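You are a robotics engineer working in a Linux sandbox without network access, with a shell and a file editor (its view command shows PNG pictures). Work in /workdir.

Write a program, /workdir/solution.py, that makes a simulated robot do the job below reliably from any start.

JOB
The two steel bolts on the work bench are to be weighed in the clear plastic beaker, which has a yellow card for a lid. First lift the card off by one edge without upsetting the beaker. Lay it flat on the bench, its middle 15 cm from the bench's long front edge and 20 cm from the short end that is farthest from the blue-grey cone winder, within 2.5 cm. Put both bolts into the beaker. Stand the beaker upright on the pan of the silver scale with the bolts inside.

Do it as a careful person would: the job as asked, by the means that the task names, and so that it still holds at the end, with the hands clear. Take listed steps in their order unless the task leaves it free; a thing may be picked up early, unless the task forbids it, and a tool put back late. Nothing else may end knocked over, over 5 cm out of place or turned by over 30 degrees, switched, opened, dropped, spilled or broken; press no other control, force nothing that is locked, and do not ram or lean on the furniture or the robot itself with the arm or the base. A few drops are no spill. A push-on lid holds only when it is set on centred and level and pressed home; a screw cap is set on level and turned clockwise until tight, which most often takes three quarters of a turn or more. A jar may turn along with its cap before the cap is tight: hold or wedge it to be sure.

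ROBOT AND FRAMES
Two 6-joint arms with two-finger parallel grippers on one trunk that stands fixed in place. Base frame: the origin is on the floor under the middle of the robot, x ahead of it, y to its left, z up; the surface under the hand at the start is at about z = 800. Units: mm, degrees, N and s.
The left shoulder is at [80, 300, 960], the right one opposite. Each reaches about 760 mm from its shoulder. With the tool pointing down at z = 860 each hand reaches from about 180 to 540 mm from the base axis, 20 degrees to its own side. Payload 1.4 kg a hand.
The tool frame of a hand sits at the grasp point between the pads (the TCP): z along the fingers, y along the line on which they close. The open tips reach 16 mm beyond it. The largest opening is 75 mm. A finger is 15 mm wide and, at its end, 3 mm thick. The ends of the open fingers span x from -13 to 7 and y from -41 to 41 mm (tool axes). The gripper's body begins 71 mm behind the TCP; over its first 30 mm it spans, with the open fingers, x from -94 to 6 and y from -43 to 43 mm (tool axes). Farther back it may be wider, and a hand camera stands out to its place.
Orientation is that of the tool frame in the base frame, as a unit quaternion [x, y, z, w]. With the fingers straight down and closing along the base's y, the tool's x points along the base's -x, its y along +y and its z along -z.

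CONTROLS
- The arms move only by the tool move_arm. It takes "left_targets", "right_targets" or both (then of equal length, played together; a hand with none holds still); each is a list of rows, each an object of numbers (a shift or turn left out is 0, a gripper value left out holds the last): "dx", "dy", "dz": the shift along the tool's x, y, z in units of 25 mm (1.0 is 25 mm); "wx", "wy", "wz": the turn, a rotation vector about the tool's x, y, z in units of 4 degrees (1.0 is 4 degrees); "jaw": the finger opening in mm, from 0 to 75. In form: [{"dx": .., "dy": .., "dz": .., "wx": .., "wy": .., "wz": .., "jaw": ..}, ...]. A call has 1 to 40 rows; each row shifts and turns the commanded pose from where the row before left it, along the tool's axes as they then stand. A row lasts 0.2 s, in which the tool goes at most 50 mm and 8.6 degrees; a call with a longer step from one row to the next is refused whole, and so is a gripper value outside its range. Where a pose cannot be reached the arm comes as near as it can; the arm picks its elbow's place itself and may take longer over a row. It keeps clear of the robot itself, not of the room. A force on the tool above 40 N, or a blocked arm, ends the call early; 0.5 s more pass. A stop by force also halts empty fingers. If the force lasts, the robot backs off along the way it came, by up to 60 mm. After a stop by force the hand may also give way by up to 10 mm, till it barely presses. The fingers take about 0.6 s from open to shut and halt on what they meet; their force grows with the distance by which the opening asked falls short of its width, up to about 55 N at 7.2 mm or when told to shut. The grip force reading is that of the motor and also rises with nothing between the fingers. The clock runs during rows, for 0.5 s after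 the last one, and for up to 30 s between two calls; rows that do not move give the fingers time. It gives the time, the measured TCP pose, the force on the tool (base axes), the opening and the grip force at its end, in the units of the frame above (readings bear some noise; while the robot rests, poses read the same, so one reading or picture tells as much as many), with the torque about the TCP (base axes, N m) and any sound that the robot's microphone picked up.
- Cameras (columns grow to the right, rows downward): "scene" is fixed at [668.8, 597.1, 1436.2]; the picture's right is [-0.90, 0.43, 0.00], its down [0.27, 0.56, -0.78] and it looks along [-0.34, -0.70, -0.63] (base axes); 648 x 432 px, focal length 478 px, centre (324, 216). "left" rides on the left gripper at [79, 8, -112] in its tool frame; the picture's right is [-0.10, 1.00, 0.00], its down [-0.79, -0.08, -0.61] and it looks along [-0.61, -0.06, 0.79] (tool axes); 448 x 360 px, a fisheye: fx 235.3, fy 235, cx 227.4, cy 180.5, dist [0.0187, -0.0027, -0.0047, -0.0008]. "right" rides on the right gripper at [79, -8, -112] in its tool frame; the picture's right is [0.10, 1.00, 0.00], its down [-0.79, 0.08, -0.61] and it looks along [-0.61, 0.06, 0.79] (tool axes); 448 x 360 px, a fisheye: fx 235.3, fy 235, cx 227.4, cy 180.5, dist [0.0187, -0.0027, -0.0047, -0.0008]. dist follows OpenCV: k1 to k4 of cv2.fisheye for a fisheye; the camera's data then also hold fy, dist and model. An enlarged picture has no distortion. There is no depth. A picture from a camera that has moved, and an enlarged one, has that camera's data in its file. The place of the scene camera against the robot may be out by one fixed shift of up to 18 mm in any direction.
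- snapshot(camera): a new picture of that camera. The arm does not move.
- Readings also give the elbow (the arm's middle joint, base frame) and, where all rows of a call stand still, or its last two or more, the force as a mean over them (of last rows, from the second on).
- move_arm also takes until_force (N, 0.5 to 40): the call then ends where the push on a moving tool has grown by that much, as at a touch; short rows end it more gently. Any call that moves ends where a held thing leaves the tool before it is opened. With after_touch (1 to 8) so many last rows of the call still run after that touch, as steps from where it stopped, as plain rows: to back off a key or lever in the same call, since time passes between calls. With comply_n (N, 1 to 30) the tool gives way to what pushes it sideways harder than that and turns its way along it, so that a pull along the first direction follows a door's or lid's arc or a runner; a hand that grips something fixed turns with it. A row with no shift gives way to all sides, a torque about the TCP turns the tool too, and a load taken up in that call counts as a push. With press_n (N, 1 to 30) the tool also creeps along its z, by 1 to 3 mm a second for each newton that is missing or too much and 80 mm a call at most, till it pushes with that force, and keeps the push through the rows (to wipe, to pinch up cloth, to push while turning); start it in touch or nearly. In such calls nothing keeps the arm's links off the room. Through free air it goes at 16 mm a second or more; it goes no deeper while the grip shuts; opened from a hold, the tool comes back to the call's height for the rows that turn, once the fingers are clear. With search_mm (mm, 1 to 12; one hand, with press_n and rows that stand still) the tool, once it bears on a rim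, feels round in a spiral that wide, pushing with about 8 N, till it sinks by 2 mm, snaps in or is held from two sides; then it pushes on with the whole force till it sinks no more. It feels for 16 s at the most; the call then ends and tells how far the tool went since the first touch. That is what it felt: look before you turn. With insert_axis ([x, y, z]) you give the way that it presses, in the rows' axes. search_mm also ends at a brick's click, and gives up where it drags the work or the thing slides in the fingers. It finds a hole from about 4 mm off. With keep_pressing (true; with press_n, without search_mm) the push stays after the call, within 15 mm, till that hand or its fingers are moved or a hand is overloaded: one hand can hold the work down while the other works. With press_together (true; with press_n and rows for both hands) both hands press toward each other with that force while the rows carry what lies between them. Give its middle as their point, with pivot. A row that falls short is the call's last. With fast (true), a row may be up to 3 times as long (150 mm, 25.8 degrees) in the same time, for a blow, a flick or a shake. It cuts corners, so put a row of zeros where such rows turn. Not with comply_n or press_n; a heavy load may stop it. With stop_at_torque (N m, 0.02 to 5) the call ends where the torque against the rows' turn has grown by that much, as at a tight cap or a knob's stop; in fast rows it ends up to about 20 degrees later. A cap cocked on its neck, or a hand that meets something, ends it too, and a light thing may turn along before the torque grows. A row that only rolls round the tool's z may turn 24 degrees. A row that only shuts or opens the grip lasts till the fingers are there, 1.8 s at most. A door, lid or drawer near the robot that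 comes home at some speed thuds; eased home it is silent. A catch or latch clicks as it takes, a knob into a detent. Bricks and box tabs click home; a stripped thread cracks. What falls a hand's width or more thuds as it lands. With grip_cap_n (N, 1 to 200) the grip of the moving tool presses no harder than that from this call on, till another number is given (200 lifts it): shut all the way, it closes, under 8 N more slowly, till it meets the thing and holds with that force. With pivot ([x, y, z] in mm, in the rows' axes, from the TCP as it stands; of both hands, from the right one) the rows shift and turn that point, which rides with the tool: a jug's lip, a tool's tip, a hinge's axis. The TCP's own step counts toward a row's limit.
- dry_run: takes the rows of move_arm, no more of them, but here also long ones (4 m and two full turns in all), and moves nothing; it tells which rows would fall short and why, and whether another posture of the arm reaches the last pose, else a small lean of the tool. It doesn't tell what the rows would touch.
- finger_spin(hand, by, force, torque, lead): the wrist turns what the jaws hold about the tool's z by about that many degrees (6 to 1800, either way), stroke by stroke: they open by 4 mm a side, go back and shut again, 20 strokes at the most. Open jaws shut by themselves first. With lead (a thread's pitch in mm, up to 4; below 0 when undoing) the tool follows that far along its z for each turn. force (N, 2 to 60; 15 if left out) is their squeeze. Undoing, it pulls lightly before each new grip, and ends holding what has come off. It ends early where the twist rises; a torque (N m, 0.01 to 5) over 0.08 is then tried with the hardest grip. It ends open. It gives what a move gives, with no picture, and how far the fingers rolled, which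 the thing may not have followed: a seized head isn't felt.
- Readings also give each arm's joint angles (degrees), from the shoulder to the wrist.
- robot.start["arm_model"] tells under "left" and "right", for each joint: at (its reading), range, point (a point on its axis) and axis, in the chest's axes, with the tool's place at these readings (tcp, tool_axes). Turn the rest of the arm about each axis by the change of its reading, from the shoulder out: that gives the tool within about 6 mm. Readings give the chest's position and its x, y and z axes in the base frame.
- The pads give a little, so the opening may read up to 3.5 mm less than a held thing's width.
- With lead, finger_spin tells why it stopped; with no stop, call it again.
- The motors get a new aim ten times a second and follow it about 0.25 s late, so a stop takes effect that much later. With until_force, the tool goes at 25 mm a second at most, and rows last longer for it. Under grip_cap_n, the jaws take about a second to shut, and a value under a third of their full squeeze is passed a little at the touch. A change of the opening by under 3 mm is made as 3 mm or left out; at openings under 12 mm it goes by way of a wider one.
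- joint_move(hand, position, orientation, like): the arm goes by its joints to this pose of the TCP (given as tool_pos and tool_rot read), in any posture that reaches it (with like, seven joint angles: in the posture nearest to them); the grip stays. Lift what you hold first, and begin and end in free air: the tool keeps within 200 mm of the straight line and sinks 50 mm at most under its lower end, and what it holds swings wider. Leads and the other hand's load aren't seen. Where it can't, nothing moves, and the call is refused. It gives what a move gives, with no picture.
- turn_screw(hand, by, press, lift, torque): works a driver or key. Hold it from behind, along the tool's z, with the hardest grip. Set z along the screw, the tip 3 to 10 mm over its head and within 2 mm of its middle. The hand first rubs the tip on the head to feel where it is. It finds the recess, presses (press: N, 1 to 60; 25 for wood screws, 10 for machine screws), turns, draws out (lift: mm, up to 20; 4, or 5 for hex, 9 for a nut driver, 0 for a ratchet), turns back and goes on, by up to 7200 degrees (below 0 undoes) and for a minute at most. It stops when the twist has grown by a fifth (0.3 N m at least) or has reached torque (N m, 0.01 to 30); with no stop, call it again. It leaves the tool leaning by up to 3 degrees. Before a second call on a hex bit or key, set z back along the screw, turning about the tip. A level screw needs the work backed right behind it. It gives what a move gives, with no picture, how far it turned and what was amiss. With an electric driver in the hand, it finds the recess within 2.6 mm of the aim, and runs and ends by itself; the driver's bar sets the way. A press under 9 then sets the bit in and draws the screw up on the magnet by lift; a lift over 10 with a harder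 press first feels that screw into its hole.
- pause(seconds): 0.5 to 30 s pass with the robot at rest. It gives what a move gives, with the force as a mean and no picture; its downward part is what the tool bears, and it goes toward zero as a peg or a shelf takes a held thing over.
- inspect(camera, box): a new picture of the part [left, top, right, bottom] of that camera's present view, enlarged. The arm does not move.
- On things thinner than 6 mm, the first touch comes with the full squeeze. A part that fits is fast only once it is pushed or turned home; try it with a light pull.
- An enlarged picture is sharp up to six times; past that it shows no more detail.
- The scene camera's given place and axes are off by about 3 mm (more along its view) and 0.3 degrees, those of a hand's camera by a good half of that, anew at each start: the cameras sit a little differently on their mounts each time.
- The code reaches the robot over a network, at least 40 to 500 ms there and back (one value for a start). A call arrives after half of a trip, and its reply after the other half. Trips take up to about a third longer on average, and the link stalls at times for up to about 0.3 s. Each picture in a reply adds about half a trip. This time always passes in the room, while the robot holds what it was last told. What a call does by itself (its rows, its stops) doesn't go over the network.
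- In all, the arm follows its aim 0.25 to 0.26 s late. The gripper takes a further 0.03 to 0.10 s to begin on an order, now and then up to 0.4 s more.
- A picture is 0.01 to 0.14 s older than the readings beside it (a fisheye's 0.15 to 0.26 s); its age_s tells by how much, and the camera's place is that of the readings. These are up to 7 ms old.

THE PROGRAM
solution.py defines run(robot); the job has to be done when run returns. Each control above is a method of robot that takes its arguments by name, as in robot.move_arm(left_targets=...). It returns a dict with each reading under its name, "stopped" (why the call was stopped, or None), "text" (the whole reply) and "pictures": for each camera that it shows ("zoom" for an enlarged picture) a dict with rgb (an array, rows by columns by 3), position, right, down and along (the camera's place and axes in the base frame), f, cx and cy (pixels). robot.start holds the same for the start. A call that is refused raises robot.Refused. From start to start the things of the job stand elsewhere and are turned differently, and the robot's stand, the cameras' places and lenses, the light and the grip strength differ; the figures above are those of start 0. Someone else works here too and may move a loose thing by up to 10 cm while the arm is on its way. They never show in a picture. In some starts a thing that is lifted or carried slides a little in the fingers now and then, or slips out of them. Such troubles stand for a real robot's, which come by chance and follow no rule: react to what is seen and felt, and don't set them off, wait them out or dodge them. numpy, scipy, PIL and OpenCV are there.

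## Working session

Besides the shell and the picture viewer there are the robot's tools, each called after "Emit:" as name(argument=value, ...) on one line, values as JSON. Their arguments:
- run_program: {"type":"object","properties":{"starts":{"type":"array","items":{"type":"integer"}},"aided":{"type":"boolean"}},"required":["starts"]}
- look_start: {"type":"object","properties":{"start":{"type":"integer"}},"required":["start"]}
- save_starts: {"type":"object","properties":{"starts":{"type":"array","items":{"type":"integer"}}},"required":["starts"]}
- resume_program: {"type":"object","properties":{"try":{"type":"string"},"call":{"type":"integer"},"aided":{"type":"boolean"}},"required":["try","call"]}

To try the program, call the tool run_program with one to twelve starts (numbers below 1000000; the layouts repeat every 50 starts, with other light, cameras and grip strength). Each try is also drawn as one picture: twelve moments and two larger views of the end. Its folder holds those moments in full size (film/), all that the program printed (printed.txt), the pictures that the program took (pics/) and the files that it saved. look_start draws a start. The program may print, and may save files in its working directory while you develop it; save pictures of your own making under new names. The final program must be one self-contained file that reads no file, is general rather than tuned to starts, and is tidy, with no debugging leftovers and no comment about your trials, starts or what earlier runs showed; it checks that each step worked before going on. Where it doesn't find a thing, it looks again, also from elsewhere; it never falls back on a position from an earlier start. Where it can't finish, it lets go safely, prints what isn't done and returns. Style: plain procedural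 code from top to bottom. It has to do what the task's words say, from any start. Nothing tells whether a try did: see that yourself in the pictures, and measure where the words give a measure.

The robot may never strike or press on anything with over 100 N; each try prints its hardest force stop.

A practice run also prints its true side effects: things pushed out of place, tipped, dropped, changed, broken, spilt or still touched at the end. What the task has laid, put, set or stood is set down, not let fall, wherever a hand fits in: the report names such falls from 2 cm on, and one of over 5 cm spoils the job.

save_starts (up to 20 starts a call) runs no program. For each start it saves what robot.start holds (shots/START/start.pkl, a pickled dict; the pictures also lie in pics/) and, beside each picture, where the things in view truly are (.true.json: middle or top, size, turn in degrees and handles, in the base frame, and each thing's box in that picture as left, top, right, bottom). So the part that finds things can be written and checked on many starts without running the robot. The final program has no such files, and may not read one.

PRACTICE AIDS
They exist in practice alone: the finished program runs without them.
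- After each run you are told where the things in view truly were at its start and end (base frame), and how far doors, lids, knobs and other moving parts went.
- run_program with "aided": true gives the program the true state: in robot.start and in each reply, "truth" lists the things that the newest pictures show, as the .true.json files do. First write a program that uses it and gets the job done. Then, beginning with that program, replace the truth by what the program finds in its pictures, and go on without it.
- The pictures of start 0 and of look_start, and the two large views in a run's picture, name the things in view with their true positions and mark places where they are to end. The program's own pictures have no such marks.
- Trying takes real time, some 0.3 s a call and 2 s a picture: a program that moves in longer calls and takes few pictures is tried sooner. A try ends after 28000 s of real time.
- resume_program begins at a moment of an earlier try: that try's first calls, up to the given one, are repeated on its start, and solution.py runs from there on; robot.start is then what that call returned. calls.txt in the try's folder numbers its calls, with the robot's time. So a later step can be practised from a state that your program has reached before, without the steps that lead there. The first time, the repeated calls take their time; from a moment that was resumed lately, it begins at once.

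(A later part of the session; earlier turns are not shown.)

Emit:
run_program(starts=[40,41,42,43,44,45,46,47,48,49])

```text
start 40: the program ran to its end; ended at 305 s after 226 calls; force stops 0; side effects: none; picture: runs/025_start40/film.png
truly, at the start (base frame, mm): batch record card middle [563.0, -62.0, 886.0], turned 125.0 degrees; work bench top top [520.0, 350.0, 800.0], turned -90.0 degrees; steel bolt middle [437.0, -53.0, 813.0], turned -57.0 degrees; measuring beaker middle [563.0, -62.0, 843.0], turned 125.0 degrees; steel bolt middle [416.0, -12.0, 813.0], turned 87.0 degrees; bench scale pan top [508.0, 200.0, 818.0], turned -90.0 degrees; bench scale middle [490.0, 200.0, 809.0], turned -90.0 degrees; bench scale tare button middle [404.0, 145.0, 819.0], slid to -0.0 (shut 0.0, open 2.0); quilt swatch middle [660.0, 210.0, 808.0]; gauge plunger middle [710.0, 400.0, 983.0], slid to 49.8 (shut 0.0, open 50.0); nearly empty cone middle [660.0, 590.0, 884.0], turned 50.0 degrees
truly, at the end (base frame, mm): batch record card middle [437.0, -198.0, 801.0], turned 142.0 degrees; work bench top top [520.0, 350.0, 800.0], turned -90.0 degrees; steel bolt middle [504.0, 185.0, 835.0], turned -111.0 degrees; measuring beaker middle [513.0, 200.0, 861.0], turned 145.0 degrees; steel bolt middle [524.0, 202.0, 829.0], turned 163.0 degrees; bench scale pan top [508.0, 200.0, 818.0], turned -90.0 degrees; bench scale tare button middle [404.0, 145.0, 819.0], slid to -0.0 (shut 0.0, open 2.0); bench scale middle [490.0, 200.0, 809.0], turned -90.0 degrees; quilt swatch middle [660.0, 210.0, 808.0]; gauge plunger middle [710.0, 400.0, 983.0], slid to 49.8 (shut 0.0, open 50.0)
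truly, parts that move: bench scale tare button slides from 0 (shut) to 2 (open) mm: -0 at the start, -0 to -0 on the way, -0 at the end; gauge plunger slides from 0 (shut) to 50 (open) mm: 49.8 at the start, 49.8 to 49.8 on the way, 49.8 at the end; print button slides from 0 (shut) to 5 (open) mm: -0 at the start, -0 to -0 on the way, -0 at the end; printer lid turns from 0 (shut) to 105 (open) degrees: -0 at the start, -0 to -0 on the way, -0 at the end

start 41: the program ran to its end; ended at 311 s after 242 calls; force stops 0; side effects: none; picture: runs/025_start41/film.png
truly, at the start (base frame, mm): batch record card middle [668.0, -55.0, 886.0], turned 51.0 degrees; work bench top top [570.0, 300.0, 800.0], turned -90.0 degrees; steel bolt middle [426.0, -145.0, 813.0], turned -104.0 degrees; measuring beaker middle [668.0, -55.0, 843.0], turned 51.0 degrees; steel bolt middle [418.0, -28.0, 813.0], turned 138.0 degrees; bench scale pan top [558.0, 150.0, 818.0], turned -90.0 degrees; bench scale middle [540.0, 150.0, 809.0], turned -90.0 degrees; bench scale tare button middle [454.0, 95.0, 819.0], slid to -0.0 (shut 0.0, open 2.0); thickness gauge needle middle [726.0, 347.0, 935.0], turned to 298.8 degrees (shut -5.0, open 305.0); quilt swatch middle [710.0, 160.0, 808.0]; gauge plunger middle [760.0, 350.0, 983.0], slid to 49.8 (shut 0.0, open 50.0); nearly empty cone middle [710.0, 540.0, 884.0], turned 50.0 degrees; quilt swatch middle [470.0, 700.0, 811.0]
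truly, at the end (base frame, mm): batch record card middle [495.0, -253.0, 801.0], turned 36.0 degrees; work bench top top [570.0, 300.0, 800.0], turned -90.0 degrees; steel bolt middle [548.0, 145.0, 835.0], turned -81.0 degrees; measuring beaker middle [558.0, 151.0, 861.0], turned 80.0 degrees; steel bolt middle [565.0, 157.0, 835.0], turned 140.0 degrees; bench scale pan top [558.0, 150.0, 818.0], turned -90.0 degrees; bench scale tare button middle [454.0, 95.0, 819.0], slid to -0.0 (shut 0.0, open 2.0); bench scale middle [540.0, 150.0, 809.0], turned -90.0 degrees; quilt swatch middle [470.0, 700.0, 811.0]
truly, parts that move: bench scale tare button slides from 0 (shut) to 2 (open) mm: -0 at the start, -0 to -0 on the way, -0 at the end; thickness gauge needle turns from -5 (shut) to 305 (open) degrees: 298.8 at the start, 298.8 to 298.8 on the way, 298.8 at the end; gauge plunger slides from 0 (shut) to 50 (open) mm: 49.8 at the start, 49.8 to 49.8 on the way, 49.8 at the end; printer lid turns from 0 (shut) to 105 (open) degrees: -0 at the start, -0 to -0 on the way, -0 at the end; print button slides from 0 (shut) to 5 (open) mm: -0 at the start, -0 to -0 on the way, -0 at the end

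start 42: the program ran to its end; ended at 697 s after 712 calls; force stops 0; side effects: none; picture: runs/025_start42/film.png
truly, at the start (base frame, mm): batch record card middle [377.0, -95.0, 886.0], turned 1.0 degrees; work bench top top [520.0, 350.0, 800.0], turned -90.0 degrees; steel bolt middle [303.0, -188.0, 813.0], turned -99.0 degrees; measuring beaker middle [377.0, -95.0, 843.0], turned 1.0 degrees; steel bolt middle [443.0, -36.0, 813.0], turned 171.0 degrees; bench scale pan top [508.0, 200.0, 818.0], turned -90.0 degrees; bench scale middle [490.0, 200.0, 809.0], turned -90.0 degrees; bench scale tare button middle [404.0, 145.0, 819.0], slid to -0.0 (shut 0.0, open 2.0); quilt swatch middle [660.0, 210.0, 808.0]; thickness gauge needle middle [676.0, 397.0, 935.0], turned to 298.8 degrees (shut -5.0, open 305.0); gauge plunger middle [710.0, 400.0, 983.0], slid to 49.8 (shut 0.0, open 50.0); nearly empty cone middle [660.0, 590.0, 884.0], turned 50.0 degrees
truly, at the end (base frame, mm): batch record card middle [445.0, -201.0, 801.0], turned -54.0 degrees; work bench top top [520.0, 350.0, 800.0], turned -90.0 degrees; steel bolt middle [303.0, -188.0, 813.0], turned -99.0 degrees; measuring beaker middle [506.0, 199.0, 861.0], turned 38.0 degrees; steel bolt middle [443.0, -36.0, 813.0], turned 171.0 degrees; bench scale pan top [508.0, 200.0, 818.0], turned -90.0 degrees; bench scale tare button middle [404.0, 145.0, 819.0], slid to -0.0 (shut 0.0, open 2.0); bench scale middle [490.0, 200.0, 809.0], turned -90.0 degrees; quilt swatch middle [660.0, 210.0, 808.0]; gauge plunger middle [710.0, 400.0, 983.0], slid to 49.8 (shut 0.0, open 50.0)
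truly, parts that move: bench scale tare button slides from 0 (shut) to 2 (open) mm: -0 at the start, -0 to -0 on the way, -0 at the end; thickness gauge needle turns from -5 (shut) to 305 (open) degrees: 298.8 at the start, 298.8 to 298.8 on the way, 298.8 at the end; gauge plunger slides from 0 (shut) to 50 (open) mm: 49.8 at the start, 49.8 to 49.8 on the way, 49.8 at the end; print button slides from 0 (shut) to 5 (open) mm: -0 at the start, -0 to -0 on the way, -0 at the end; printer lid turns from 0 (shut) to 105 (open) degrees: -0 at the start, -0 to -0 on the way, -0 at the end
Trouble: the beaker was not found upright
Trouble: the beaker was not found upright
Trouble: the beaker was not found upright
Trouble: the beaker was not found upright
Trouble: the beaker was not found upright
Trouble: the beaker was not found upright
Trouble: the beaker was not found upright
Not done: putting both bolts into the beaker

start 43: the program ran to its end; ended at 276 s after 215 calls; force stops 0; side effects: none; picture: runs/025_start43/film.png
truly, at the start (base frame, mm): batch record card middle [635.0, 85.0, 886.0], turned 37.0 degrees; work bench top top [570.0, 400.0, 800.0], turned -90.0 degrees; steel bolt middle [492.0, -48.0, 813.0], turned -58.0 degrees; measuring beaker middle [635.0, 85.0, 843.0], turned 37.0 degrees; steel bolt middle [444.0, 27.0, 813.0], turned -96.0 degrees; bench scale pan top [558.0, 250.0, 818.0], turned -90.0 degrees; bench scale tare button middle [454.0, 195.0, 819.0], slid to -0.0 (shut 0.0, open 2.0); bench scale middle [540.0, 250.0, 809.0], turned -90.0 degrees; quilt swatch middle [710.0, 260.0, 808.0]; thickness gauge needle middle [726.0, 447.0, 935.0], turned to 298.8 degrees (shut -5.0, open 305.0); gauge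 plunger middle [760.0, 450.0, 983.0], slid to 49.8 (shut 0.0, open 50.0)
truly, at the end (base frame, mm): batch record card middle [491.0, -154.0, 801.0], turned 48.0 degrees; work bench top top [570.0, 400.0, 800.0], turned -90.0 degrees; steel bolt middle [546.0, 250.0, 835.0], turned 33.0 degrees; measuring beaker middle [557.0, 247.0, 861.0], turned 47.0 degrees; steel bolt middle [569.0, 243.0, 835.0], turned -65.0 degrees; bench scale pan top [558.0, 250.0, 818.0], turned -90.0 degrees; bench scale tare button middle [454.0, 195.0, 819.0], slid to -0.0 (shut 0.0, open 2.0); bench scale middle [540.0, 250.0, 809.0], turned -90.0 degrees
truly, parts that move: bench scale tare button slides from 0 (shut) to 2 (open) mm: -0 at the start, -0 to -0 on the way, -0 at the end; thickness gauge needle turns from -5 (shut) to 305 (open) degrees: 298.8 at the start, 298.8 to 298.8 on the way, 298.8 at the end; gauge plunger slides from 0 (shut) to 50 (open) mm: 49.8 at the start, 49.8 to 49.8 on the way, 49.8 at the end; printer lid turns from 0 (shut) to 105 (open) degrees: -0 at the start, -0 to -0 on the way, -0 at the end; print button slides from 0 (shut) to 5 (open) mm: -0 at the start, -0 to -0 on the way, -0 at the end

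start 44: the program ran to its end; ended at 239 s after 177 calls; force stops 0; side effects: none; picture: runs/025_start44/film.png
truly, at the start (base frame, mm): batch record card middle [423.0, -51.0, 886.0], turned -140.0 degrees; work bench top top [520.0, 300.0, 800.0], turned -90.0 degrees; steel bolt middle [414.0, -152.0, 813.0], turned 70.0 degrees; measuring beaker middle [423.0, -51.0, 843.0], turned -140.0 degrees; steel bolt middle [325.0, 31.0, 813.0], turned 19.0 degrees; bench scale pan top [508.0, 150.0, 818.0], turned -90.0 degrees; bench scale middle [490.0, 150.0, 809.0], turned -90.0 degrees; bench scale tare button middle [404.0, 95.0, 819.0], slid to -0.0 (shut 0.0, open 2.0); thickness gauge needle middle [676.0, 347.0, 935.0], turned to 298.8 degrees (shut -5.0, open 305.0); quilt swatch middle [660.0, 160.0, 808.0]; gauge plunger middle [710.0, 350.0, 983.0], slid to 49.8 (shut 0.0, open 50.0); nearly empty cone middle [660.0, 540.0, 884.0], turned 50.0 degrees; quilt swatch middle [420.0, 700.0, 811.0]
truly, at the end (base frame, mm): batch record card middle [453.0, -247.0, 801.0], turned -170.0 degrees; work bench top top [520.0, 300.0, 800.0], turned -90.0 degrees; steel bolt middle [500.0, 162.0, 829.0], turned 51.0 degrees; measuring beaker middle [506.0, 153.0, 861.0], turned -115.0 degrees; steel bolt middle [519.0, 149.0, 835.0], turned 49.0 degrees; bench scale pan top [508.0, 150.0, 818.0], turned -90.0 degrees; bench scale tare button middle [404.0, 95.0, 819.0], slid to -0.0 (shut 0.0, open 2.0); bench scale middle [490.0, 150.0, 809.0], turned -90.0 degrees; quilt swatch middle [420.0, 700.0, 811.0]; gauge plunger middle [710.0, 350.0, 983.0], slid to 49.8 (shut 0.0, open 50.0)
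truly, parts that move: bench scale tare button slides from 0 (shut) to 2 (open) mm: -0 at the start, -0 to -0 on the way, -0 at the end; thickness gauge needle turns from -5 (shut) to 305 (open) degrees: 298.8 at the start, 298.8 to 298.8 on the way, 298.8 at the end; gauge plunger slides from 0 (shut) to 50 (open) mm: 49.8 at the start, 49.8 to 49.8 on the way, 49.8 at the end; printer lid turns from 0 (shut) to 105 (open) degrees: -0 at the start, -0 to -0 on the way, -0 at the end

start 45: the program ran to its end; ended at 257 s after 193 calls; force stops 0; side effects: none; picture: runs/025_start45/film.png
truly, at the start (base frame, mm): batch record card middle [559.0, 7.0, 886.0], turned 158.0 degrees; work bench top top [520.0, 350.0, 800.0], turned -90.0 degrees; steel bolt middle [366.0, -103.0, 813.0], turned 143.0 degrees; measuring beaker middle [559.0, 7.0, 843.0], turned 158.0 degrees; steel bolt middle [405.0, 32.0, 813.0], turned 76.0 degrees; bench scale pan top [508.0, 200.0, 818.0], turned -90.0 degrees; bench scale middle [490.0, 200.0, 809.0], turned -90.0 degrees; bench scale tare button middle [404.0, 145.0, 819.0], slid to -0.0 (shut 0.0, open 2.0); quilt swatch middle [660.0, 210.0, 808.0]; thickness gauge needle middle [676.0, 397.0, 935.0], turned to 298.8 degrees (shut -5.0, open 305.0); gauge plunger middle [710.0, 400.0, 983.0], slid to 49.8 (shut 0.0, open 50.0); nearly empty cone middle [660.0, 590.0, 884.0], turned 50.0 degrees
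truly, at the end (base frame, mm): batch record card middle [443.0, -206.0, 801.0], turned -136.0 degrees; work bench top top [520.0, 350.0, 800.0], turned -90.0 degrees; steel bolt middle [522.0, 187.0, 860.0], turned 171.0 degrees; measuring beaker middle [505.0, 199.0, 861.0], turned 168.0 degrees; steel bolt middle [514.0, 195.0, 835.0], turned 90.0 degrees; bench scale pan top [508.0, 200.0, 818.0], turned -90.0 degrees; bench scale tare button middle [404.0, 145.0, 819.0], slid to -0.0 (shut 0.0, open 2.0); bench scale middle [490.0, 200.0, 809.0], turned -90.0 degrees; quilt swatch middle [660.0, 210.0, 808.0]; gauge plunger middle [710.0, 400.0, 983.0], slid to 49.8 (shut 0.0, open 50.0)
truly, parts that move: bench scale tare button slides from 0 (shut) to 2 (open) mm: -0 at the start, -0 to -0 on the way, -0 at the end; thickness gauge needle turns from -5 (shut) to 305 (open) degrees: 298.8 at the start, 298.8 to 298.8 on the way, 298.8 at the end; gauge plunger slides from 0 (shut) to 50 (open) mm: 49.8 at the start, 49.8 to 49.8 on the way, 49.8 at the end; print button slides from 0 (shut) to 5 (open) mm: -0 at the start, -0 to -0 on the way, -0 at the end; printer lid turns from 0 (shut) to 105 (open) degrees: -0 at the start, -0 to -0 on the way, -0 at the end

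start 46: the program ran to its end; ended at 293 s after 223 calls; force stops 0; side effects: none; picture: runs/025_start46/film.png
truly, at the start (base frame, mm): batch record card middle [674.0, 76.0, 886.0], turned -81.0 degrees; work bench top top [570.0, 400.0, 800.0], turned -90.0 degrees; steel bolt middle [380.0, 92.0, 813.0], turned -137.0 degrees; measuring beaker middle [674.0, 76.0, 843.0], turned -81.0 degrees; steel bolt middle [352.0, 40.0, 813.0], turned -79.0 degrees; bench scale pan top [558.0, 250.0, 818.0], turned -90.0 degrees; bench scale tare button middle [454.0, 195.0, 819.0], slid to -0.0 (shut 0.0, open 2.0); bench scale middle [540.0, 250.0, 809.0], turned -90.0 degrees; quilt swatch middle [710.0, 260.0, 808.0]; thickness gauge needle middle [726.0, 447.0, 935.0], turned to 298.8 degrees (shut -5.0, open 305.0); gauge plunger middle [760.0, 450.0, 983.0], slid to 49.8 (shut 0.0, open 50.0)
truly, at the end (base frame, mm): batch record card middle [491.0, -148.0, 801.0], turned -178.0 degrees; work bench top top [570.0, 400.0, 800.0], turned -90.0 degrees; steel bolt middle [558.0, 239.0, 829.0], turned -28.0 degrees; measuring beaker middle [559.0, 251.0, 861.0], turned -65.0 degrees; steel bolt middle [558.0, 263.0, 829.0], turned 121.0 degrees; bench scale pan top [558.0, 250.0, 818.0], turned -90.0 degrees; bench scale tare button middle [454.0, 195.0, 819.0], slid to -0.0 (shut 0.0, open 2.0); bench scale middle [540.0, 250.0, 809.0], turned -90.0 degrees
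truly, parts that move: bench scale tare button slides from 0 (shut) to 2 (open) mm: -0 at the start, -0 to -0 on the way, -0 at the end; thickness gauge needle turns from -5 (shut) to 305 (open) degrees: 298.8 at the start, 298.8 to 298.8 on the way, 298.8 at the end; gauge plunger slides from 0 (shut) to 50 (open) mm: 49.8 at the start, 49.8 to 49.8 on the way, 49.8 at the end; print button slides from 0 (shut) to 5 (open) mm: -0 at the start, -0 to -0 on the way, -0 at the end; printer lid turns from 0 (shut) to 105 (open) degrees: -0 at the start, -0 to -0 on the way, -0 at the end

start 47: the program ran to its end; ended at 298 s after 219 calls; force stops 0; side effects: none; picture: runs/025_start47/film.png
truly, at the start (base frame, mm): batch record card middle [592.0, 44.0, 886.0], turned -59.0 degrees; work bench top top [570.0, 350.0, 800.0], turned -90.0 degrees; steel bolt middle [445.0, -19.0, 813.0], turned 95.0 degrees; measuring beaker middle [592.0, 44.0, 843.0], turned -59.0 degrees; steel bolt middle [423.0, 33.0, 813.0], turned 103.0 degrees; bench scale pan top [558.0, 200.0, 818.0], turned -90.0 degrees; bench scale tare button middle [454.0, 145.0, 819.0], slid to -0.0 (shut 0.0, open 2.0); bench scale middle [540.0, 200.0, 809.0], turned -90.0 degrees; quilt swatch middle [710.0, 210.0, 808.0]; thickness gauge needle middle [726.0, 397.0, 935.0], turned to 298.8 degrees (shut -5.0, open 305.0); gauge plunger middle [760.0, 400.0, 983.0], slid to 49.8 (shut 0.0, open 50.0); nearly empty cone middle [710.0, 590.0, 884.0], turned 50.0 degrees
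truly, at the end (base frame, mm): batch record card middle [488.0, -207.0, 801.0], turned -49.0 degrees; work bench top top [570.0, 350.0, 800.0], turned -90.0 degrees; steel bolt middle [549.0, 186.0, 829.0], turned -115.0 degrees; measuring beaker middle [557.0, 201.0, 861.0], turned -44.0 degrees; steel bolt middle [565.0, 199.0, 835.0], turned 129.0 degrees; bench scale pan top [558.0, 200.0, 818.0], turned -90.0 degrees; bench scale tare button middle [454.0, 145.0, 819.0], slid to -0.0 (shut 0.0, open 2.0); bench scale middle [540.0, 200.0, 809.0], turned -90.0 degrees
truly, parts that move: bench scale tare button slides from 0 (shut) to 2 (open) mm: -0 at the start, -0 to -0 on the way, -0 at the end; thickness gauge needle turns from -5 (shut) to 305 (open) degrees: 298.8 at the start, 298.8 to 298.8 on the way, 298.8 at the end; gauge plunger slides from 0 (shut) to 50 (open) mm: 49.8 at the start, 49.8 to 49.8 on the way, 49.8 at the end; printer lid turns from 0 (shut) to 105 (open) degrees: -0 at the start, -0 to -0 on the way, -0 at the end; print button slides from 0 (shut) to 5 (open) mm: -0 at the start, -0 to -0 on the way, -0 at the end

start 48: the program ran to its end; ended at 329 s after 213 calls; force stops 0; side effects: none; picture: runs/025_start48/film.png
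truly, at the start (base frame, mm): batch record card middle [602.0, -39.0, 886.0], turned -136.0 degrees; work bench top top [620.0, 350.0, 800.0], turned -90.0 degrees; steel bolt middle [409.0, -150.0, 813.0], turned 84.0 degrees; measuring beaker middle [602.0, -39.0, 843.0], turned -136.0 degrees; steel bolt middle [443.0, -34.0, 813.0], turned -96.0 degrees; bench scale pan top [608.0, 200.0, 818.0], turned -90.0 degrees; bench scale tare button middle [504.0, 145.0, 819.0], slid to -0.0 (shut 0.0, open 2.0); bench scale middle [590.0, 200.0, 809.0], turned -90.0 degrees; quilt swatch middle [760.0, 210.0, 808.0]; gauge plunger middle [810.0, 400.0, 983.0], slid to 49.8 (shut 0.0, open 50.0)
truly, at the end (base frame, mm): batch record card middle [545.0, -196.0, 801.0], turned -165.0 degrees; work bench top top [620.0, 350.0, 800.0], turned -90.0 degrees; steel bolt middle [614.0, 209.0, 835.0], turned 126.0 degrees; measuring beaker middle [609.0, 203.0, 861.0], turned -97.0 degrees; steel bolt middle [603.0, 192.0, 838.0], turned -57.0 degrees; bench scale pan top [608.0, 200.0, 818.0], turned -90.0 degrees; bench scale tare button middle [504.0, 145.0, 819.0], slid to -0.0 (shut 0.0, open 2.0); bench scale middle [590.0, 200.0, 809.0], turned -90.0 degrees
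truly, parts that move: bench scale tare button slides from 0 (shut) to 2 (open) mm: -0 at the start, -0 to -0 on the way, -0 at the end; gauge plunger slides from 0 (shut) to 50 (open) mm: 49.8 at the start, 49.8 to 49.8 on the way, 49.8 at the end; print button slides from 0 (shut) to 5 (open) mm: -0 at the start, -0 to -0 on the way, -0 at the end; thickness gauge needle turns from -5 (shut) to 305 (open) degrees: 298.8 at the start, 298.8 to 298.8 on the way, 298.8 at the end; printer lid turns from 0 (shut) to 105 (open) degrees: -0 at the start, -0 to -0 on the way, -0 at the end

start 49: the program ran to its end; ended at 284 s after 210 calls; force stops 0; side effects: none; picture: runs/025_start49/film.png
truly, at the start (base frame, mm): batch record card middle [576.0, -39.0, 886.0], turned -163.0 degrees; work bench top top [520.0, 300.0, 800.0], turned -90.0 degrees; steel bolt middle [444.0, -66.0, 813.0], turned -72.0 degrees; measuring beaker middle [576.0, -39.0, 843.0], turned -163.0 degrees; steel bolt middle [441.0, 14.0, 813.0], turned 119.0 degrees; bench scale pan top [508.0, 150.0, 818.0], turned -90.0 degrees; bench scale middle [490.0, 150.0, 809.0], turned -90.0 degrees; bench scale tare button middle [404.0, 95.0, 819.0], slid to -0.0 (shut 0.0, open 2.0); thickness gauge needle middle [676.0, 347.0, 935.0], turned to 298.8 degrees (shut -5.0, open 305.0); quilt swatch middle [660.0, 160.0, 808.0]; gauge plunger middle [710.0, 350.0, 983.0], slid to 49.8 (shut 0.0, open 50.0); nearly empty cone middle [660.0, 540.0, 884.0], turned 50.0 degrees; quilt swatch middle [420.0, 700.0, 811.0]
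truly, at the end (base frame, mm): batch record card middle [437.0, -248.0, 801.0], turned 157.0 degrees; work bench top top [520.0, 300.0, 800.0], turned -90.0 degrees; steel bolt middle [503.0, 138.0, 835.0], turned -67.0 degrees; measuring beaker middle [506.0, 151.0, 861.0], turned -148.0 degrees; steel bolt middle [513.0, 162.0, 829.0], turned 174.0 degrees; bench scale pan top [508.0, 150.0, 818.0], turned -90.0 degrees; bench scale tare button middle [404.0, 95.0, 819.0], slid to -0.0 (shut 0.0, open 2.0); bench scale middle [490.0, 150.0, 809.0], turned -90.0 degrees; quilt swatch middle [420.0, 700.0, 811.0]; gauge plunger middle [710.0, 350.0, 983.0], slid to 49.8 (shut 0.0, open 50.0)
truly, parts that move: bench scale tare button slides from 0 (shut) to 2 (open) mm: -0 at the start, -0 to -0 on the way, -0 at the end; thickness gauge needle turns from -5 (shut) to 305 (open) degrees: 298.8 at the start, 298.8 to 298.8 on the way, 298.8 at the end; gauge plunger slides from 0 (shut) to 50 (open) mm: 49.8 at the start, 49.8 to 49.8 on the way, 49.8 at the end; printer lid turns from 0 (shut) to 105 (open) degrees: -0 at the start, -0 to -0 on the way, -0 at the end; print button slides from 0 (shut) to 5 (open) mm: -0 at the start, -0 to -0 on the way, -0 at the end
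```

View /workdir/runs/025_start42/film.png

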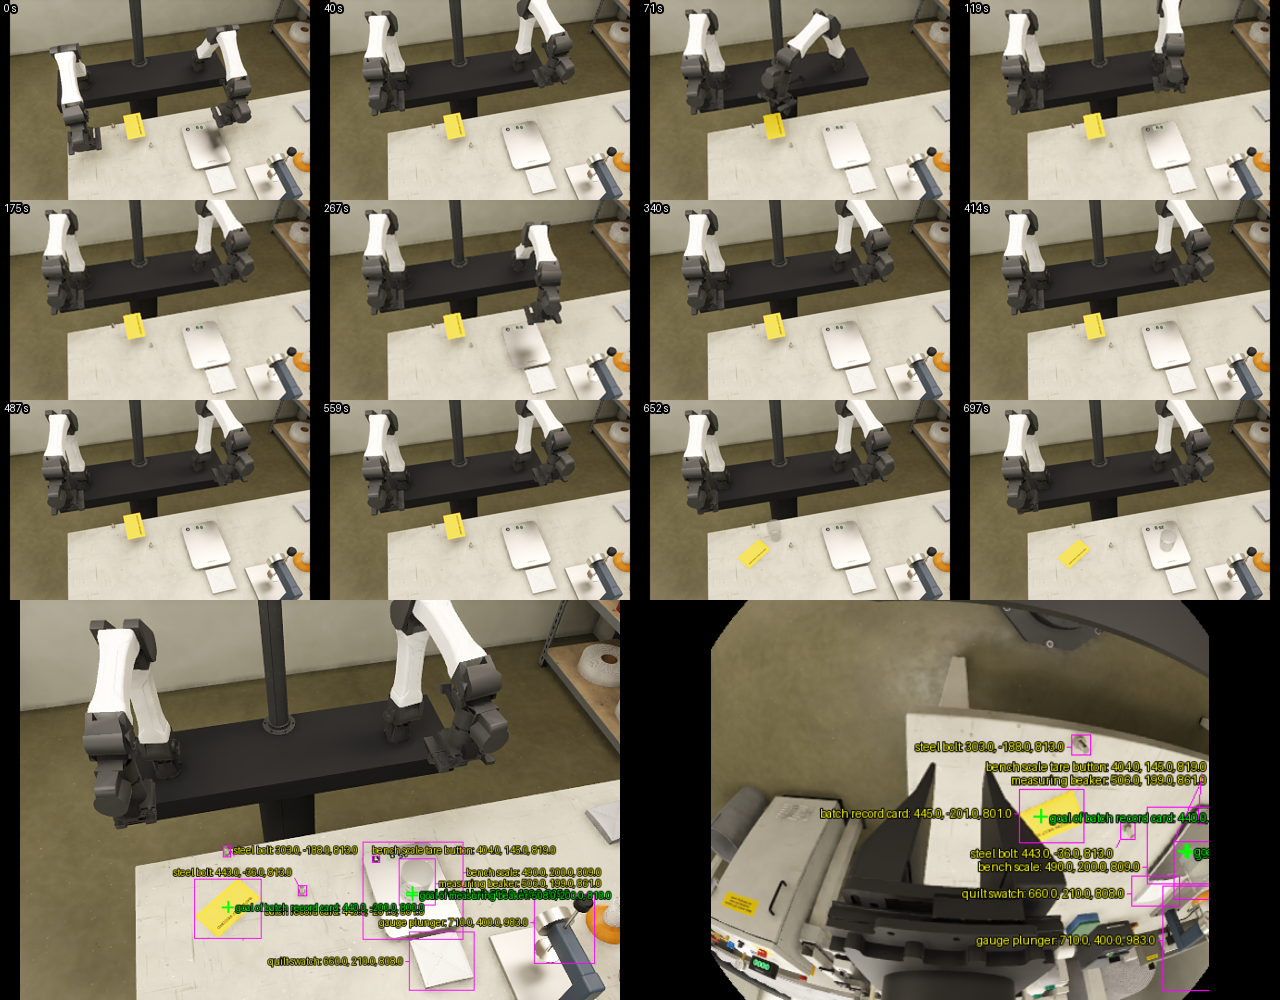

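```bash
cd /workdir/runs/025_start42 && ls; ls pics | grep png | tr '\n' ' '; head -c 3500 calls.txt; cat ../../rp.py; cat ../../mont.py; cat ../../src/dev.py
```

```text
calls.txt
film
film.png
pics
printed.txt
solution.py
000_left.png 000_right.png 000_scene.png 004_scene.png 006_zoom.png 008_scene.png 011_left.png 015_left.png 019_left.png 024_right.png 027_right.png 031_right.png 035_scene.png 037_zoom.png 040_scene.png 042_scene.png 044_zoom.png 046_zoom.png 048_scene.png 050_zoom.png 054_zoom.png 056_right.png 058_zoom.png 063_zoom.png 065_left.png 067_zoom.png 072_zoom.png 074_right.png 077_zoom.png 081_right.png 084_zoom.png 087_zoom.png 089_right.png 092_zoom.png 095_zoom.png 097_right.png 100_zoom.png 104_zoom.png 107_left.png 109_zoom.png 112_zoom.png 115_left.png 117_zoom.png 120_zoom.png 122_left.png 125_zoom.png 129_left.png 134_scene.png 136_zoom.png 138_zoom.png 140_scene.png 142_zoom.png 145_zoom.png 147_right.png 150_zoom.png 154_zoom.png 156_left.png 159_zoom.png 163_zoom.png 165_right.png 168_zoom.png 172_right.png 174_zoom.png 178_zoom.png 180_right.png 182_zoom.png 185_zoom.png 187_right.png 189_zoom.png 194_zoom.png 196_left.png 198_zoom.png 201_zoom.png 204_left.png 206_zoom.png 209_zoom.png 211_left.png 213_zoom.png 218_left.png 222_zoom.png 224_scene.png 226_zoom.png 229_zoom.png 231_right.png 233_zoom.png 238_zoom.png 240_left.png 242_zoom.png 246_zoom.png 248_right.png 251_zoom.png 255_right.png 257_zoom.png 260_zoom.png 262_right.png 264_zoom.png 268_zoom.png 270_right.png 272_zoom.png 276_zoom.png 278_left.png 280_zoom.png 284_zoom.png 286_left.png 288_zoom.png 291_zoom.png 293_left.png 295_zoom.png 299_left.png 304_zoom.png 306_scene.png 308_zoom.png 311_zoom.png 313_right.png 315_zoom.png 319_zoom.png 322_left.png 324_zoom.png 328_zoom.png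 330_right.png 332_zoom.png 336_right.png 339_zoom.png 342_zoom.png 344_right.png 346_zoom.png 349_zoom.png 351_right.png 353_zoom.png 357_zoom.png 360_left.png 362_zoom.png 365_zoom.png 367_left.png 369_zoom.png 372_zoom.png 374_left.png 376_zoom.png 380_left.png 385_scene.png 387_zoom.png 389_scene.png 391_zoom.png 394_zoom.png 396_right.png 398_zoom.png 402_zoom.png 404_left.png 406_zoom.png 411_zoom.png 413_right.png 415_zoom.png 419_right.png 421_zoom.png 424_zoom.png 426_right.png 428_zoom.png 432_zoom.png 434_right.png 436_zoom.png 440_zoom.png 442_left.png 444_zoom.png 447_zoom.png 449_left.png 451_zoom.png 454_zoom.png 456_left.png 459_zoom.png 463_left.png 467_scene.png 469_zoom.png 471_scene.png 473_zoom.png 476_zoom.png 478_right.png 480_zoom.png 484_zoom.png 486_left.png 488_zoom.png 493_zoom.png 495_right.png 497_zoom.png 501_right.png 503_zoom.png 506_zoom.png 508_right.png 510_zoom.png 513_zoom.png 515_right.png 517_zoom.png 522_zoom.png 524_left.png 526_zoom.png 529_zoom.png 531_left.png 533_zoom.png 536_zoom.png 538_left.png 540_zoom.png 544_left.png 548_scene.png 550_zoom.png 552_zoom.png 554_scene.png 556_zoom.png 559_zoom.png 561_right.png 563_zoom.png 567_zoom.png 569_left.png 571_zoom.png 575_zoom.png 577_right.png 580_zoom.png 584_right.png 586_zoom.png 589_zoom.png 591_right.png 593_zoom.png 596_zoom.png 598_right.png 600_zoom.png 604_zoom.png 606_left.png 608_zoom.png 611_zoom.png 614_left.png 616_zoom.png 619_zoom.png 621_left.png 623_zoom.png 627_left.png 631_scene.png 633_zoom.png 635_scene.png 637_zoom.png 639_zoom.png 641_zoom.png 643_zoom.png 645_zoom.png 647_zoom.png 650_right.png 652_zoom.png 654_zoom.png 658_left.png 660_zoom.png 665_zoom.png 720_scene.png 722_zoom.png 724_scene.png 726_zoom.png 731_zoom.png 743_zoom.png 753_scene.png 755_zoom.png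 1 1.6 s move_arm
2 3.2 s move_arm
3 4.2 s pause
4 4.3 s snapshot
5 5.5 s pause
6 5.5 s inspect
7 6.9 s pause
8 7.0 s snapshot
9 10.3 s move_arm
10 11.3 s pause
11 11.4 s snapshot
12 14.3 s move_arm
13 15.3 s pause
14 15.4 s snapshot
15 18.4 s move_arm
16 19.4 s pause
17 19.5 s snapshot
18 24.0 s move_arm
19 28.0 s move_arm
20 29.1 s pause
21 29.1 s snapshot
22 31.9 s move_arm
23 32.9 s pause
24 33.0 s snapshot
25 35.6 s move_arm
26 36.7 s pause
27 36.8 s snapshot
28 38.8 s move_arm
29 39.9 s pause
30 39.9 s snapshot
31 41.1 s pause
32 41.1 s inspect
33 49.1 s pause
34 49.1 s snapshot
35 53.6 s pause
36 53.7 s snapshot
37 54.9 s pause
38 54.9 s inspect
39 56.5 s pause
40 56.6 s inspect
41 57.8 s pause
42 57.8 s snapshot
43 60.0 s pause
44 60.1 s inspect
45 62.2 s move_arm
46 63.3 s pause
47 63.4 s inspect
48 64.5 s pause
49 64.6 s snapshot
50 66.0 s pause
51 66.1 s inspect
52 68.2 s move_arm
53 71.0 s move_arm
54 72.0 s pause
55 72.1 s inspect
56 73.2 s pause
57 73.3 s snapshot
58 74.7 s pause
59 74.8 s inspect
60 77.7 s move_arm
61 79.7 s move_arm
62 80.8 s pause
63 80.8 s inspect
64 82.0 s pause
65 82.1 s snapshot
66 83.5 s pause
67 83.6 s inspect
68 85.4 s move_arm
69 86.5 s pause
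70 87.6 s pause
71 87.6 s snapshot
72 89.1 s pause
73 89.2 s inspect
74 90.9 s move_arm
75 91.9 s pause
76 92.0 s inspect
77 93.2 s pause
78 93.2 s snapshot
79 94.7 s pause
80 94.8 s inspect
81 96.2 s move_arm
82 97.3 s pause
83 97.3 s inspect
84 98.5 s pause
85 98.6 s snapshot
86 100.0 s pause
87 100.1 s inspect
88 102.0 s move_arm
89 103.9 s move_arm
90 105.0 s pause
91 105.1 s inspect
92 106.2 s pause
93 106.3 s snapshot
94 107.7 s pause
95 107.8 s inspect
96 109.6 s move_arm
97 110.6 s pause
98 110.7 s inspect
99 111.8 s pause
100 111.9 s snapshot
101 113.4 s pause
102 113.4 s inspect
103 115.3 s move_arm
104 116.4 s pause
105 116.5 s inspect
106 117.6 s pause
107 117.7 s snapshot
108 119.1 s pause
109 119.2 s inspect
110 120.6 s move_arm
111 121.7 s pause
112 122.8 s pause
113 122.8 s snapshot
114 124.3 s pause
115 126.0 s move_arm
116 127.1 s pause
117 127.2 s snapshot
118 128.3 s pause
119 128.4 s inspect
120 129.9 s pause
121 130.0 s inspect
122 131.2 s pause
123 131.2 s snapshot
124 133.4 s pause
125 133.5 s inspect
126 135.6 s move_arm
127 136.7 s pause
128 136.7 s inspect
129 137.9 s pause
130 137.9 s snapshot
131 139.4 s pause
132 139.4 s inspect
133 141.5 s move_arm
134 144.3 s move_arm
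135 145.4 s pause
136 145.4 s inspect
137 146.6 s pause
138 146.6 s snapshot
139 148.1 s pause
140 148.1 s inspect
141 151.0 s move_arm
142 153.0 s move_arm
143 154.1 s pause
144 154.1 s inspect
145 155.3 s pause
146 155.3 s snapshot
147 156.8 s pause
148 156.8 s inspect
149 158.7 s move_arm
150 159.8 s pause
151 160.8 s pause
152 160.9 s snapshot
153 162.4 s pause
154 162.4 s inspect
155 164.1 s move_arm
156 165.2 s pause
157 165.2 s inspect
158 166.4 s pause
159 166.4 s snapshot
160 167.9 s pause
161 168.0 s inspect
162 169.4 s move_arm
163 170.5 s pause
164 170.6 s inspect
165 171.7 s pause
166 171.8 s snapshot
167 173.2 s pause
168 173.3 s inspect
169 175.2 s move_arm
170 177.2 s move_arm
171 178.2 s pause
172 178.3 s inspect
173 179.4 s pause
174 179.5 s snapshot
175 180.9 s pause
176 181.0 s inspect
177 182.6 s move_arm
178 183.7 s pause
179 183.7 s inspect
180 184.9 s pause
181 185.0 s snapshot
182 186.4 s pause
183 186.5 s inspect
184 188.4 s move_arm
185 189.4 s pause
186 189.5 s inspect
187 190.6 s pause
188 190.7 s snapshot
189 192.2 s pause
190 192.2 # python3 rp.py RUN FIRST LAST [chunk] : solution.py replays the moves of calls FIRST+1..LAST in chunks, printing truth
import pickle,sys
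run,a,b=sys.argv[1],int(sys.argv[2]),int(sys.argv[3]); ch=int(sys.argv[4]) if len(sys.argv)>4 else 40
LOG=pickle.load(open('/workdir/runs/%s/log.pkl'%run,'rb'))[0]
C=[]
for i in range(a,b):
    n,k,r=LOG[i]
    if n=='move_arm':
        key=[x for x in k if 'targets' in x][0]
        for j in range(0,len(k[key]),ch): C.append((i+1,key,dict(k,**{key:k[key][j:j+ch]})))
open('/workdir/solution.py','w').write('C='+repr(C)+'''
def run(robot):
    for i,key,k in C:
        r=robot.move_arm(**k); h=key[:-8]
        z=robot.snapshot(camera='scene')
        print(i,[int(x) for x in r[h+'_tool_pos']],r[h+'_width'],' '.join('%s %s/%s/%d'%(t['name'].split()[-1],[int(x) for x in t['centre']],t.get('tilt'),t['yaw']) for t in z['truth'] if t['name'].split()[-1] in ('card','beaker')))
''')
import sys,cv2,numpy as np
def mont(files,cols,out,scale=1,labels=None):
    ims=[cv2.imread(f) if isinstance(f,str) else f for f in files]
    h=max(i.shape[0] for i in ims);w=max(i.shape[1] for i in ims)
    rows=(len(ims)+cols-1)//cols
    M=np.zeros((rows*h,cols*w,3),np.uint8)
    for k,i in enumerate(ims):
        i=i.copy()
        cv2.putText(i,str(labels[k] if labels else k),(3,14),0,0.5,(0,0,255),1)
        M[k//cols*h:k//cols*h+i.shape[0],k%cols*w:k%cols*w+i.shape[1]]=i
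    if scale!=1: M=cv2.resize(M,None,fx=scale,fy=scale,interpolation=cv2.INTER_AREA if scale<1 else cv2.INTER_CUBIC)
    cv2.imwrite(out,M)
if __name__=='__main__':
    mont(sys.argv[3:],int(sys.argv[2]),sys.argv[1],labels=[f.split('/')[-1][:-4] for f in sys.argv[3:]])

# ---- development wrapper
import pickle, time, traceback
np.set_printoptions(precision=1, suppress=True, linewidth=200)
LOG = []; NOTES = []; TRUTH = {}; VIEWS = []
def dbg(*a):
    NOTES.append('[%d] ' % len(LOG) + ' '.join(str(np.round(x, 2)) if isinstance(x, (float, np.floating)) else str(x) for x in a))
class Proxy:
    def __init__(s, r): s.r = r; s.start = r.start; s.Refused = r.Refused; s.note(r.start)
    def note(s, rep):
        if rep.get('truth'):
            for nm in {t['name'] for t in rep['truth']}: TRUTH[nm] = [t for t in rep['truth'] if t['name'] == nm]
    def __getattr__(s, name):
        def f(**k):
            rep = getattr(s.r, name)(**k); s.note(rep)
            LOG.append((name, k, {a: b for a, b in rep.items() if a not in ('pictures', 'truth')}))
            if rep.get('stopped'): dbg('STOP', rep['stopped'])
            for l in rep.get('text', '').split('\n'):
                if 'leant' in l or 'out of reach' in l or 'slip' in l or 'slid' in l: dbg(l[:150])
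            if 'sound' in rep.get('text', ''): dbg([l for l in rep['text'].split('\n') if 'sound' in l])
            return rep
        return f
_make_view = make_view
def make_view(st, camera, picture):
    v = _make_view(st, camera, picture); v['truth'] = dict(TRUTH); v['call'] = len(LOG); VIEWS.append(v); STATE[0] = st
    import inspect; v['by'] = [f.function for f in inspect.stack(0)[1:5]]
    return v
STATE = [None]
_follow = follow; FOLLOW = []
def follow(st, hand, poses, **k):
    a = tool_pose(st, hand)[0]; r = _follow(st, hand, poses, **k)
    FOLLOW.append((len(LOG), len(poses), poses[-1][0] - a, tool_pose(st, hand)[0] - poses[-1][0])); return r
_print = print
def print(*a): _print(*a); dbg('PRINT', *a)
_run = run
def run(robot):
    t0 = time.process_time()
    try: _run(Proxy(robot))
    except Exception: print(traceback.format_exc()[-900:]); dbg(traceback.format_exc())
    dbg('cpu', time.process_time() - t0)
    open('notes.txt', 'w').write('\n'.join(NOTES) + '\n')
    STATE[0]['follow'] = FOLLOW; st = {k: v for k, v in STATE[0].items() if k not in ('robot', 'reply', 'views', 'bolts')}
    pickle.dump((LOG, [{k: x for k, x in v.items() if k != 'grey'} for v in VIEWS], st), open('log.pkl', 'wb'))
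```

```bash
cd /workdir && P=runs/025_start42/pics && python3 mont.py v/m.png 2 $P/006_zoom.png $P/037_zoom.png $P/044_zoom.png $P/046_zoom.png $P/633_zoom.png $P/035_scene.png; cat $P/044_zoom.json; echo; cat $P/011_left.json; cat ld.py k8.py; cat mk.sh
```

```text
{"position": [1066.4, -129.5, 1879.9], "right": [0.2152, 0.9766, 0.0], "down": [0.7529, -0.1659, -0.6368], "along": [-0.6219, 0.1371, -0.771], "f": 2589.6, "cx": 570.5, "cy": -26.2, "age_s": 0.043}
{"position": [296.7, -106.0, 1058.7], "right": [-0.0962, 0.9237, -0.3709], "down": [0.5869, 0.3535, 0.7284], "along": [0.8039, -0.1476, -0.5761], "f": 235.3, "cx": 227.4, "cy": 180.5, "fy": 235.0, "dist": [0.0187, -0.0027, -0.0047, -0.0008], "model": "fisheye", "age_s": 0.178}import pickle,glob,sys,time,os,numpy as np,cv2
from mont import mont
np.set_printoptions(precision=1,suppress=True,linewidth=200)
for f in sorted(glob.glob('/workdir/src/[a-h]_*.py')): exec(open(f).read())
def load(run):
    LOG,V,st=pickle.load(open(run+'/log.pkl','rb'))
    for v in V:
        v['grey']=v['rgb'].astype(np.float32).mean(-1); v['zoomed']='look_closely' in v['by'][:2]; v.pop('edges',None)
    return LOG,V,st
def ring(c,r,z,n=90):
    a=np.linspace(0,2*np.pi,n); return np.stack([c[0]+r*np.cos(a),c[1]+r*np.sin(a),np.full(n,z)],-1)
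def dots(im,uv,col,s=1,r=0):
    for u in np.atleast_2d(uv): cv2.circle(im,(int(round((u[0]+.5)*s-.5)),int(round((u[1]+.5)*s-.5))),r,col,-1)
def bgr(v,s=1): return cv2.resize(v['rgb'][...,::-1].copy(),None,fx=s,fy=s,interpolation=cv2.INTER_CUBIC)
def runs(*pats): return sorted([r for p in pats for r in glob.glob('/workdir/runs/'+p) if os.path.exists(r+'/log.pkl')],key=lambda r:(r.split('/')[-1][:3],int(r.split('start')[-1])))
def crop(v,p,rad,size=150):
    c=project(v,p); h=v['f']*rad/np.linalg.norm(p-v['pose'][0]); s=size/(2*h)
    M=np.array([[s,0,size/2-s*c[0]],[0,s,size/2-s*c[1]]]); return cv2.warpAffine(v['rgb'][...,::-1].copy(),M,(size,size),flags=cv2.INTER_CUBIC),M
def T(v,st,name): return [dict(t,centre=np.array(t['centre'])+st['off']) for t in v['truth'][name]]
def draw(im,v,S,M=None,col=(0,0,255)):
    e=project(v,S)
    if M is not None: e=e@M[:,:2].T+M[:,2]
    for a,b in e: cv2.line(im,tuple((a*16).astype(int).tolist()),tuple(((a*.4+b*.6)*16).astype(int).tolist()),col,1,cv2.LINE_AA,4)
    return im
import glob,re,sys,numpy as np
D={}
for f in sorted(sum([glob.glob('runs/%s_*/notes.txt'%a) for a in sys.argv[1:]],[])):
    tag=f.split('/')[1].replace('_start','/')
    for l in open(f):
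        t=l.split()
        if len(t)<3: continue
        def add(k,v): D.setdefault(k,[]).append((float(v),tag+t[0]))
        nums=lambda s:[float(x) for x in re.findall(r'-?\d+\.?\d*',s)]
        if t[1]=='find': add('find '+t[2]+' '+('scene' if t[3]=='scene' else 'hand'),t[4])
        elif t[1]=='sight': add('sight beaker',t[3]); add('-beaker shift',-np.linalg.norm(nums(l[l.rindex('['):])))
        elif t[1]=='beaker' and t[2]=='slide': add('slide score',t[4]); add('-slide',-float(t[3]))
        elif t[1:4]==['card','in','place']: add('card in place '+t[4][0],t[5])
        elif t[1]=='bolt' and t[2]=='shift': add('-bolt shift',-np.linalg.norm(nums(l[l.rindex('['):l.rindex(']')])))
        elif t[1]=='identify' and float(t[-2])>0.38: add('identify '+('scene' if t[2]=='scene' else 'hand'),t[-2])
        elif t[1]=='cpu': add('-cpu',-float(t[2]))
        elif t[1] in('PRINT','STOP') or 'sound' in l: print(tag,l.strip()[:150])
for k,v in sorted(D.items()):
    v.sort(); print(k,len(v),'med %.2f'%np.median([x[0] for x in v]),' '.join('%.2f@%s'%x for x in v[:5]))
cd /workdir/src; cat [a-h]_*.py y_state.py $1 dev.py > ../solution.py
```

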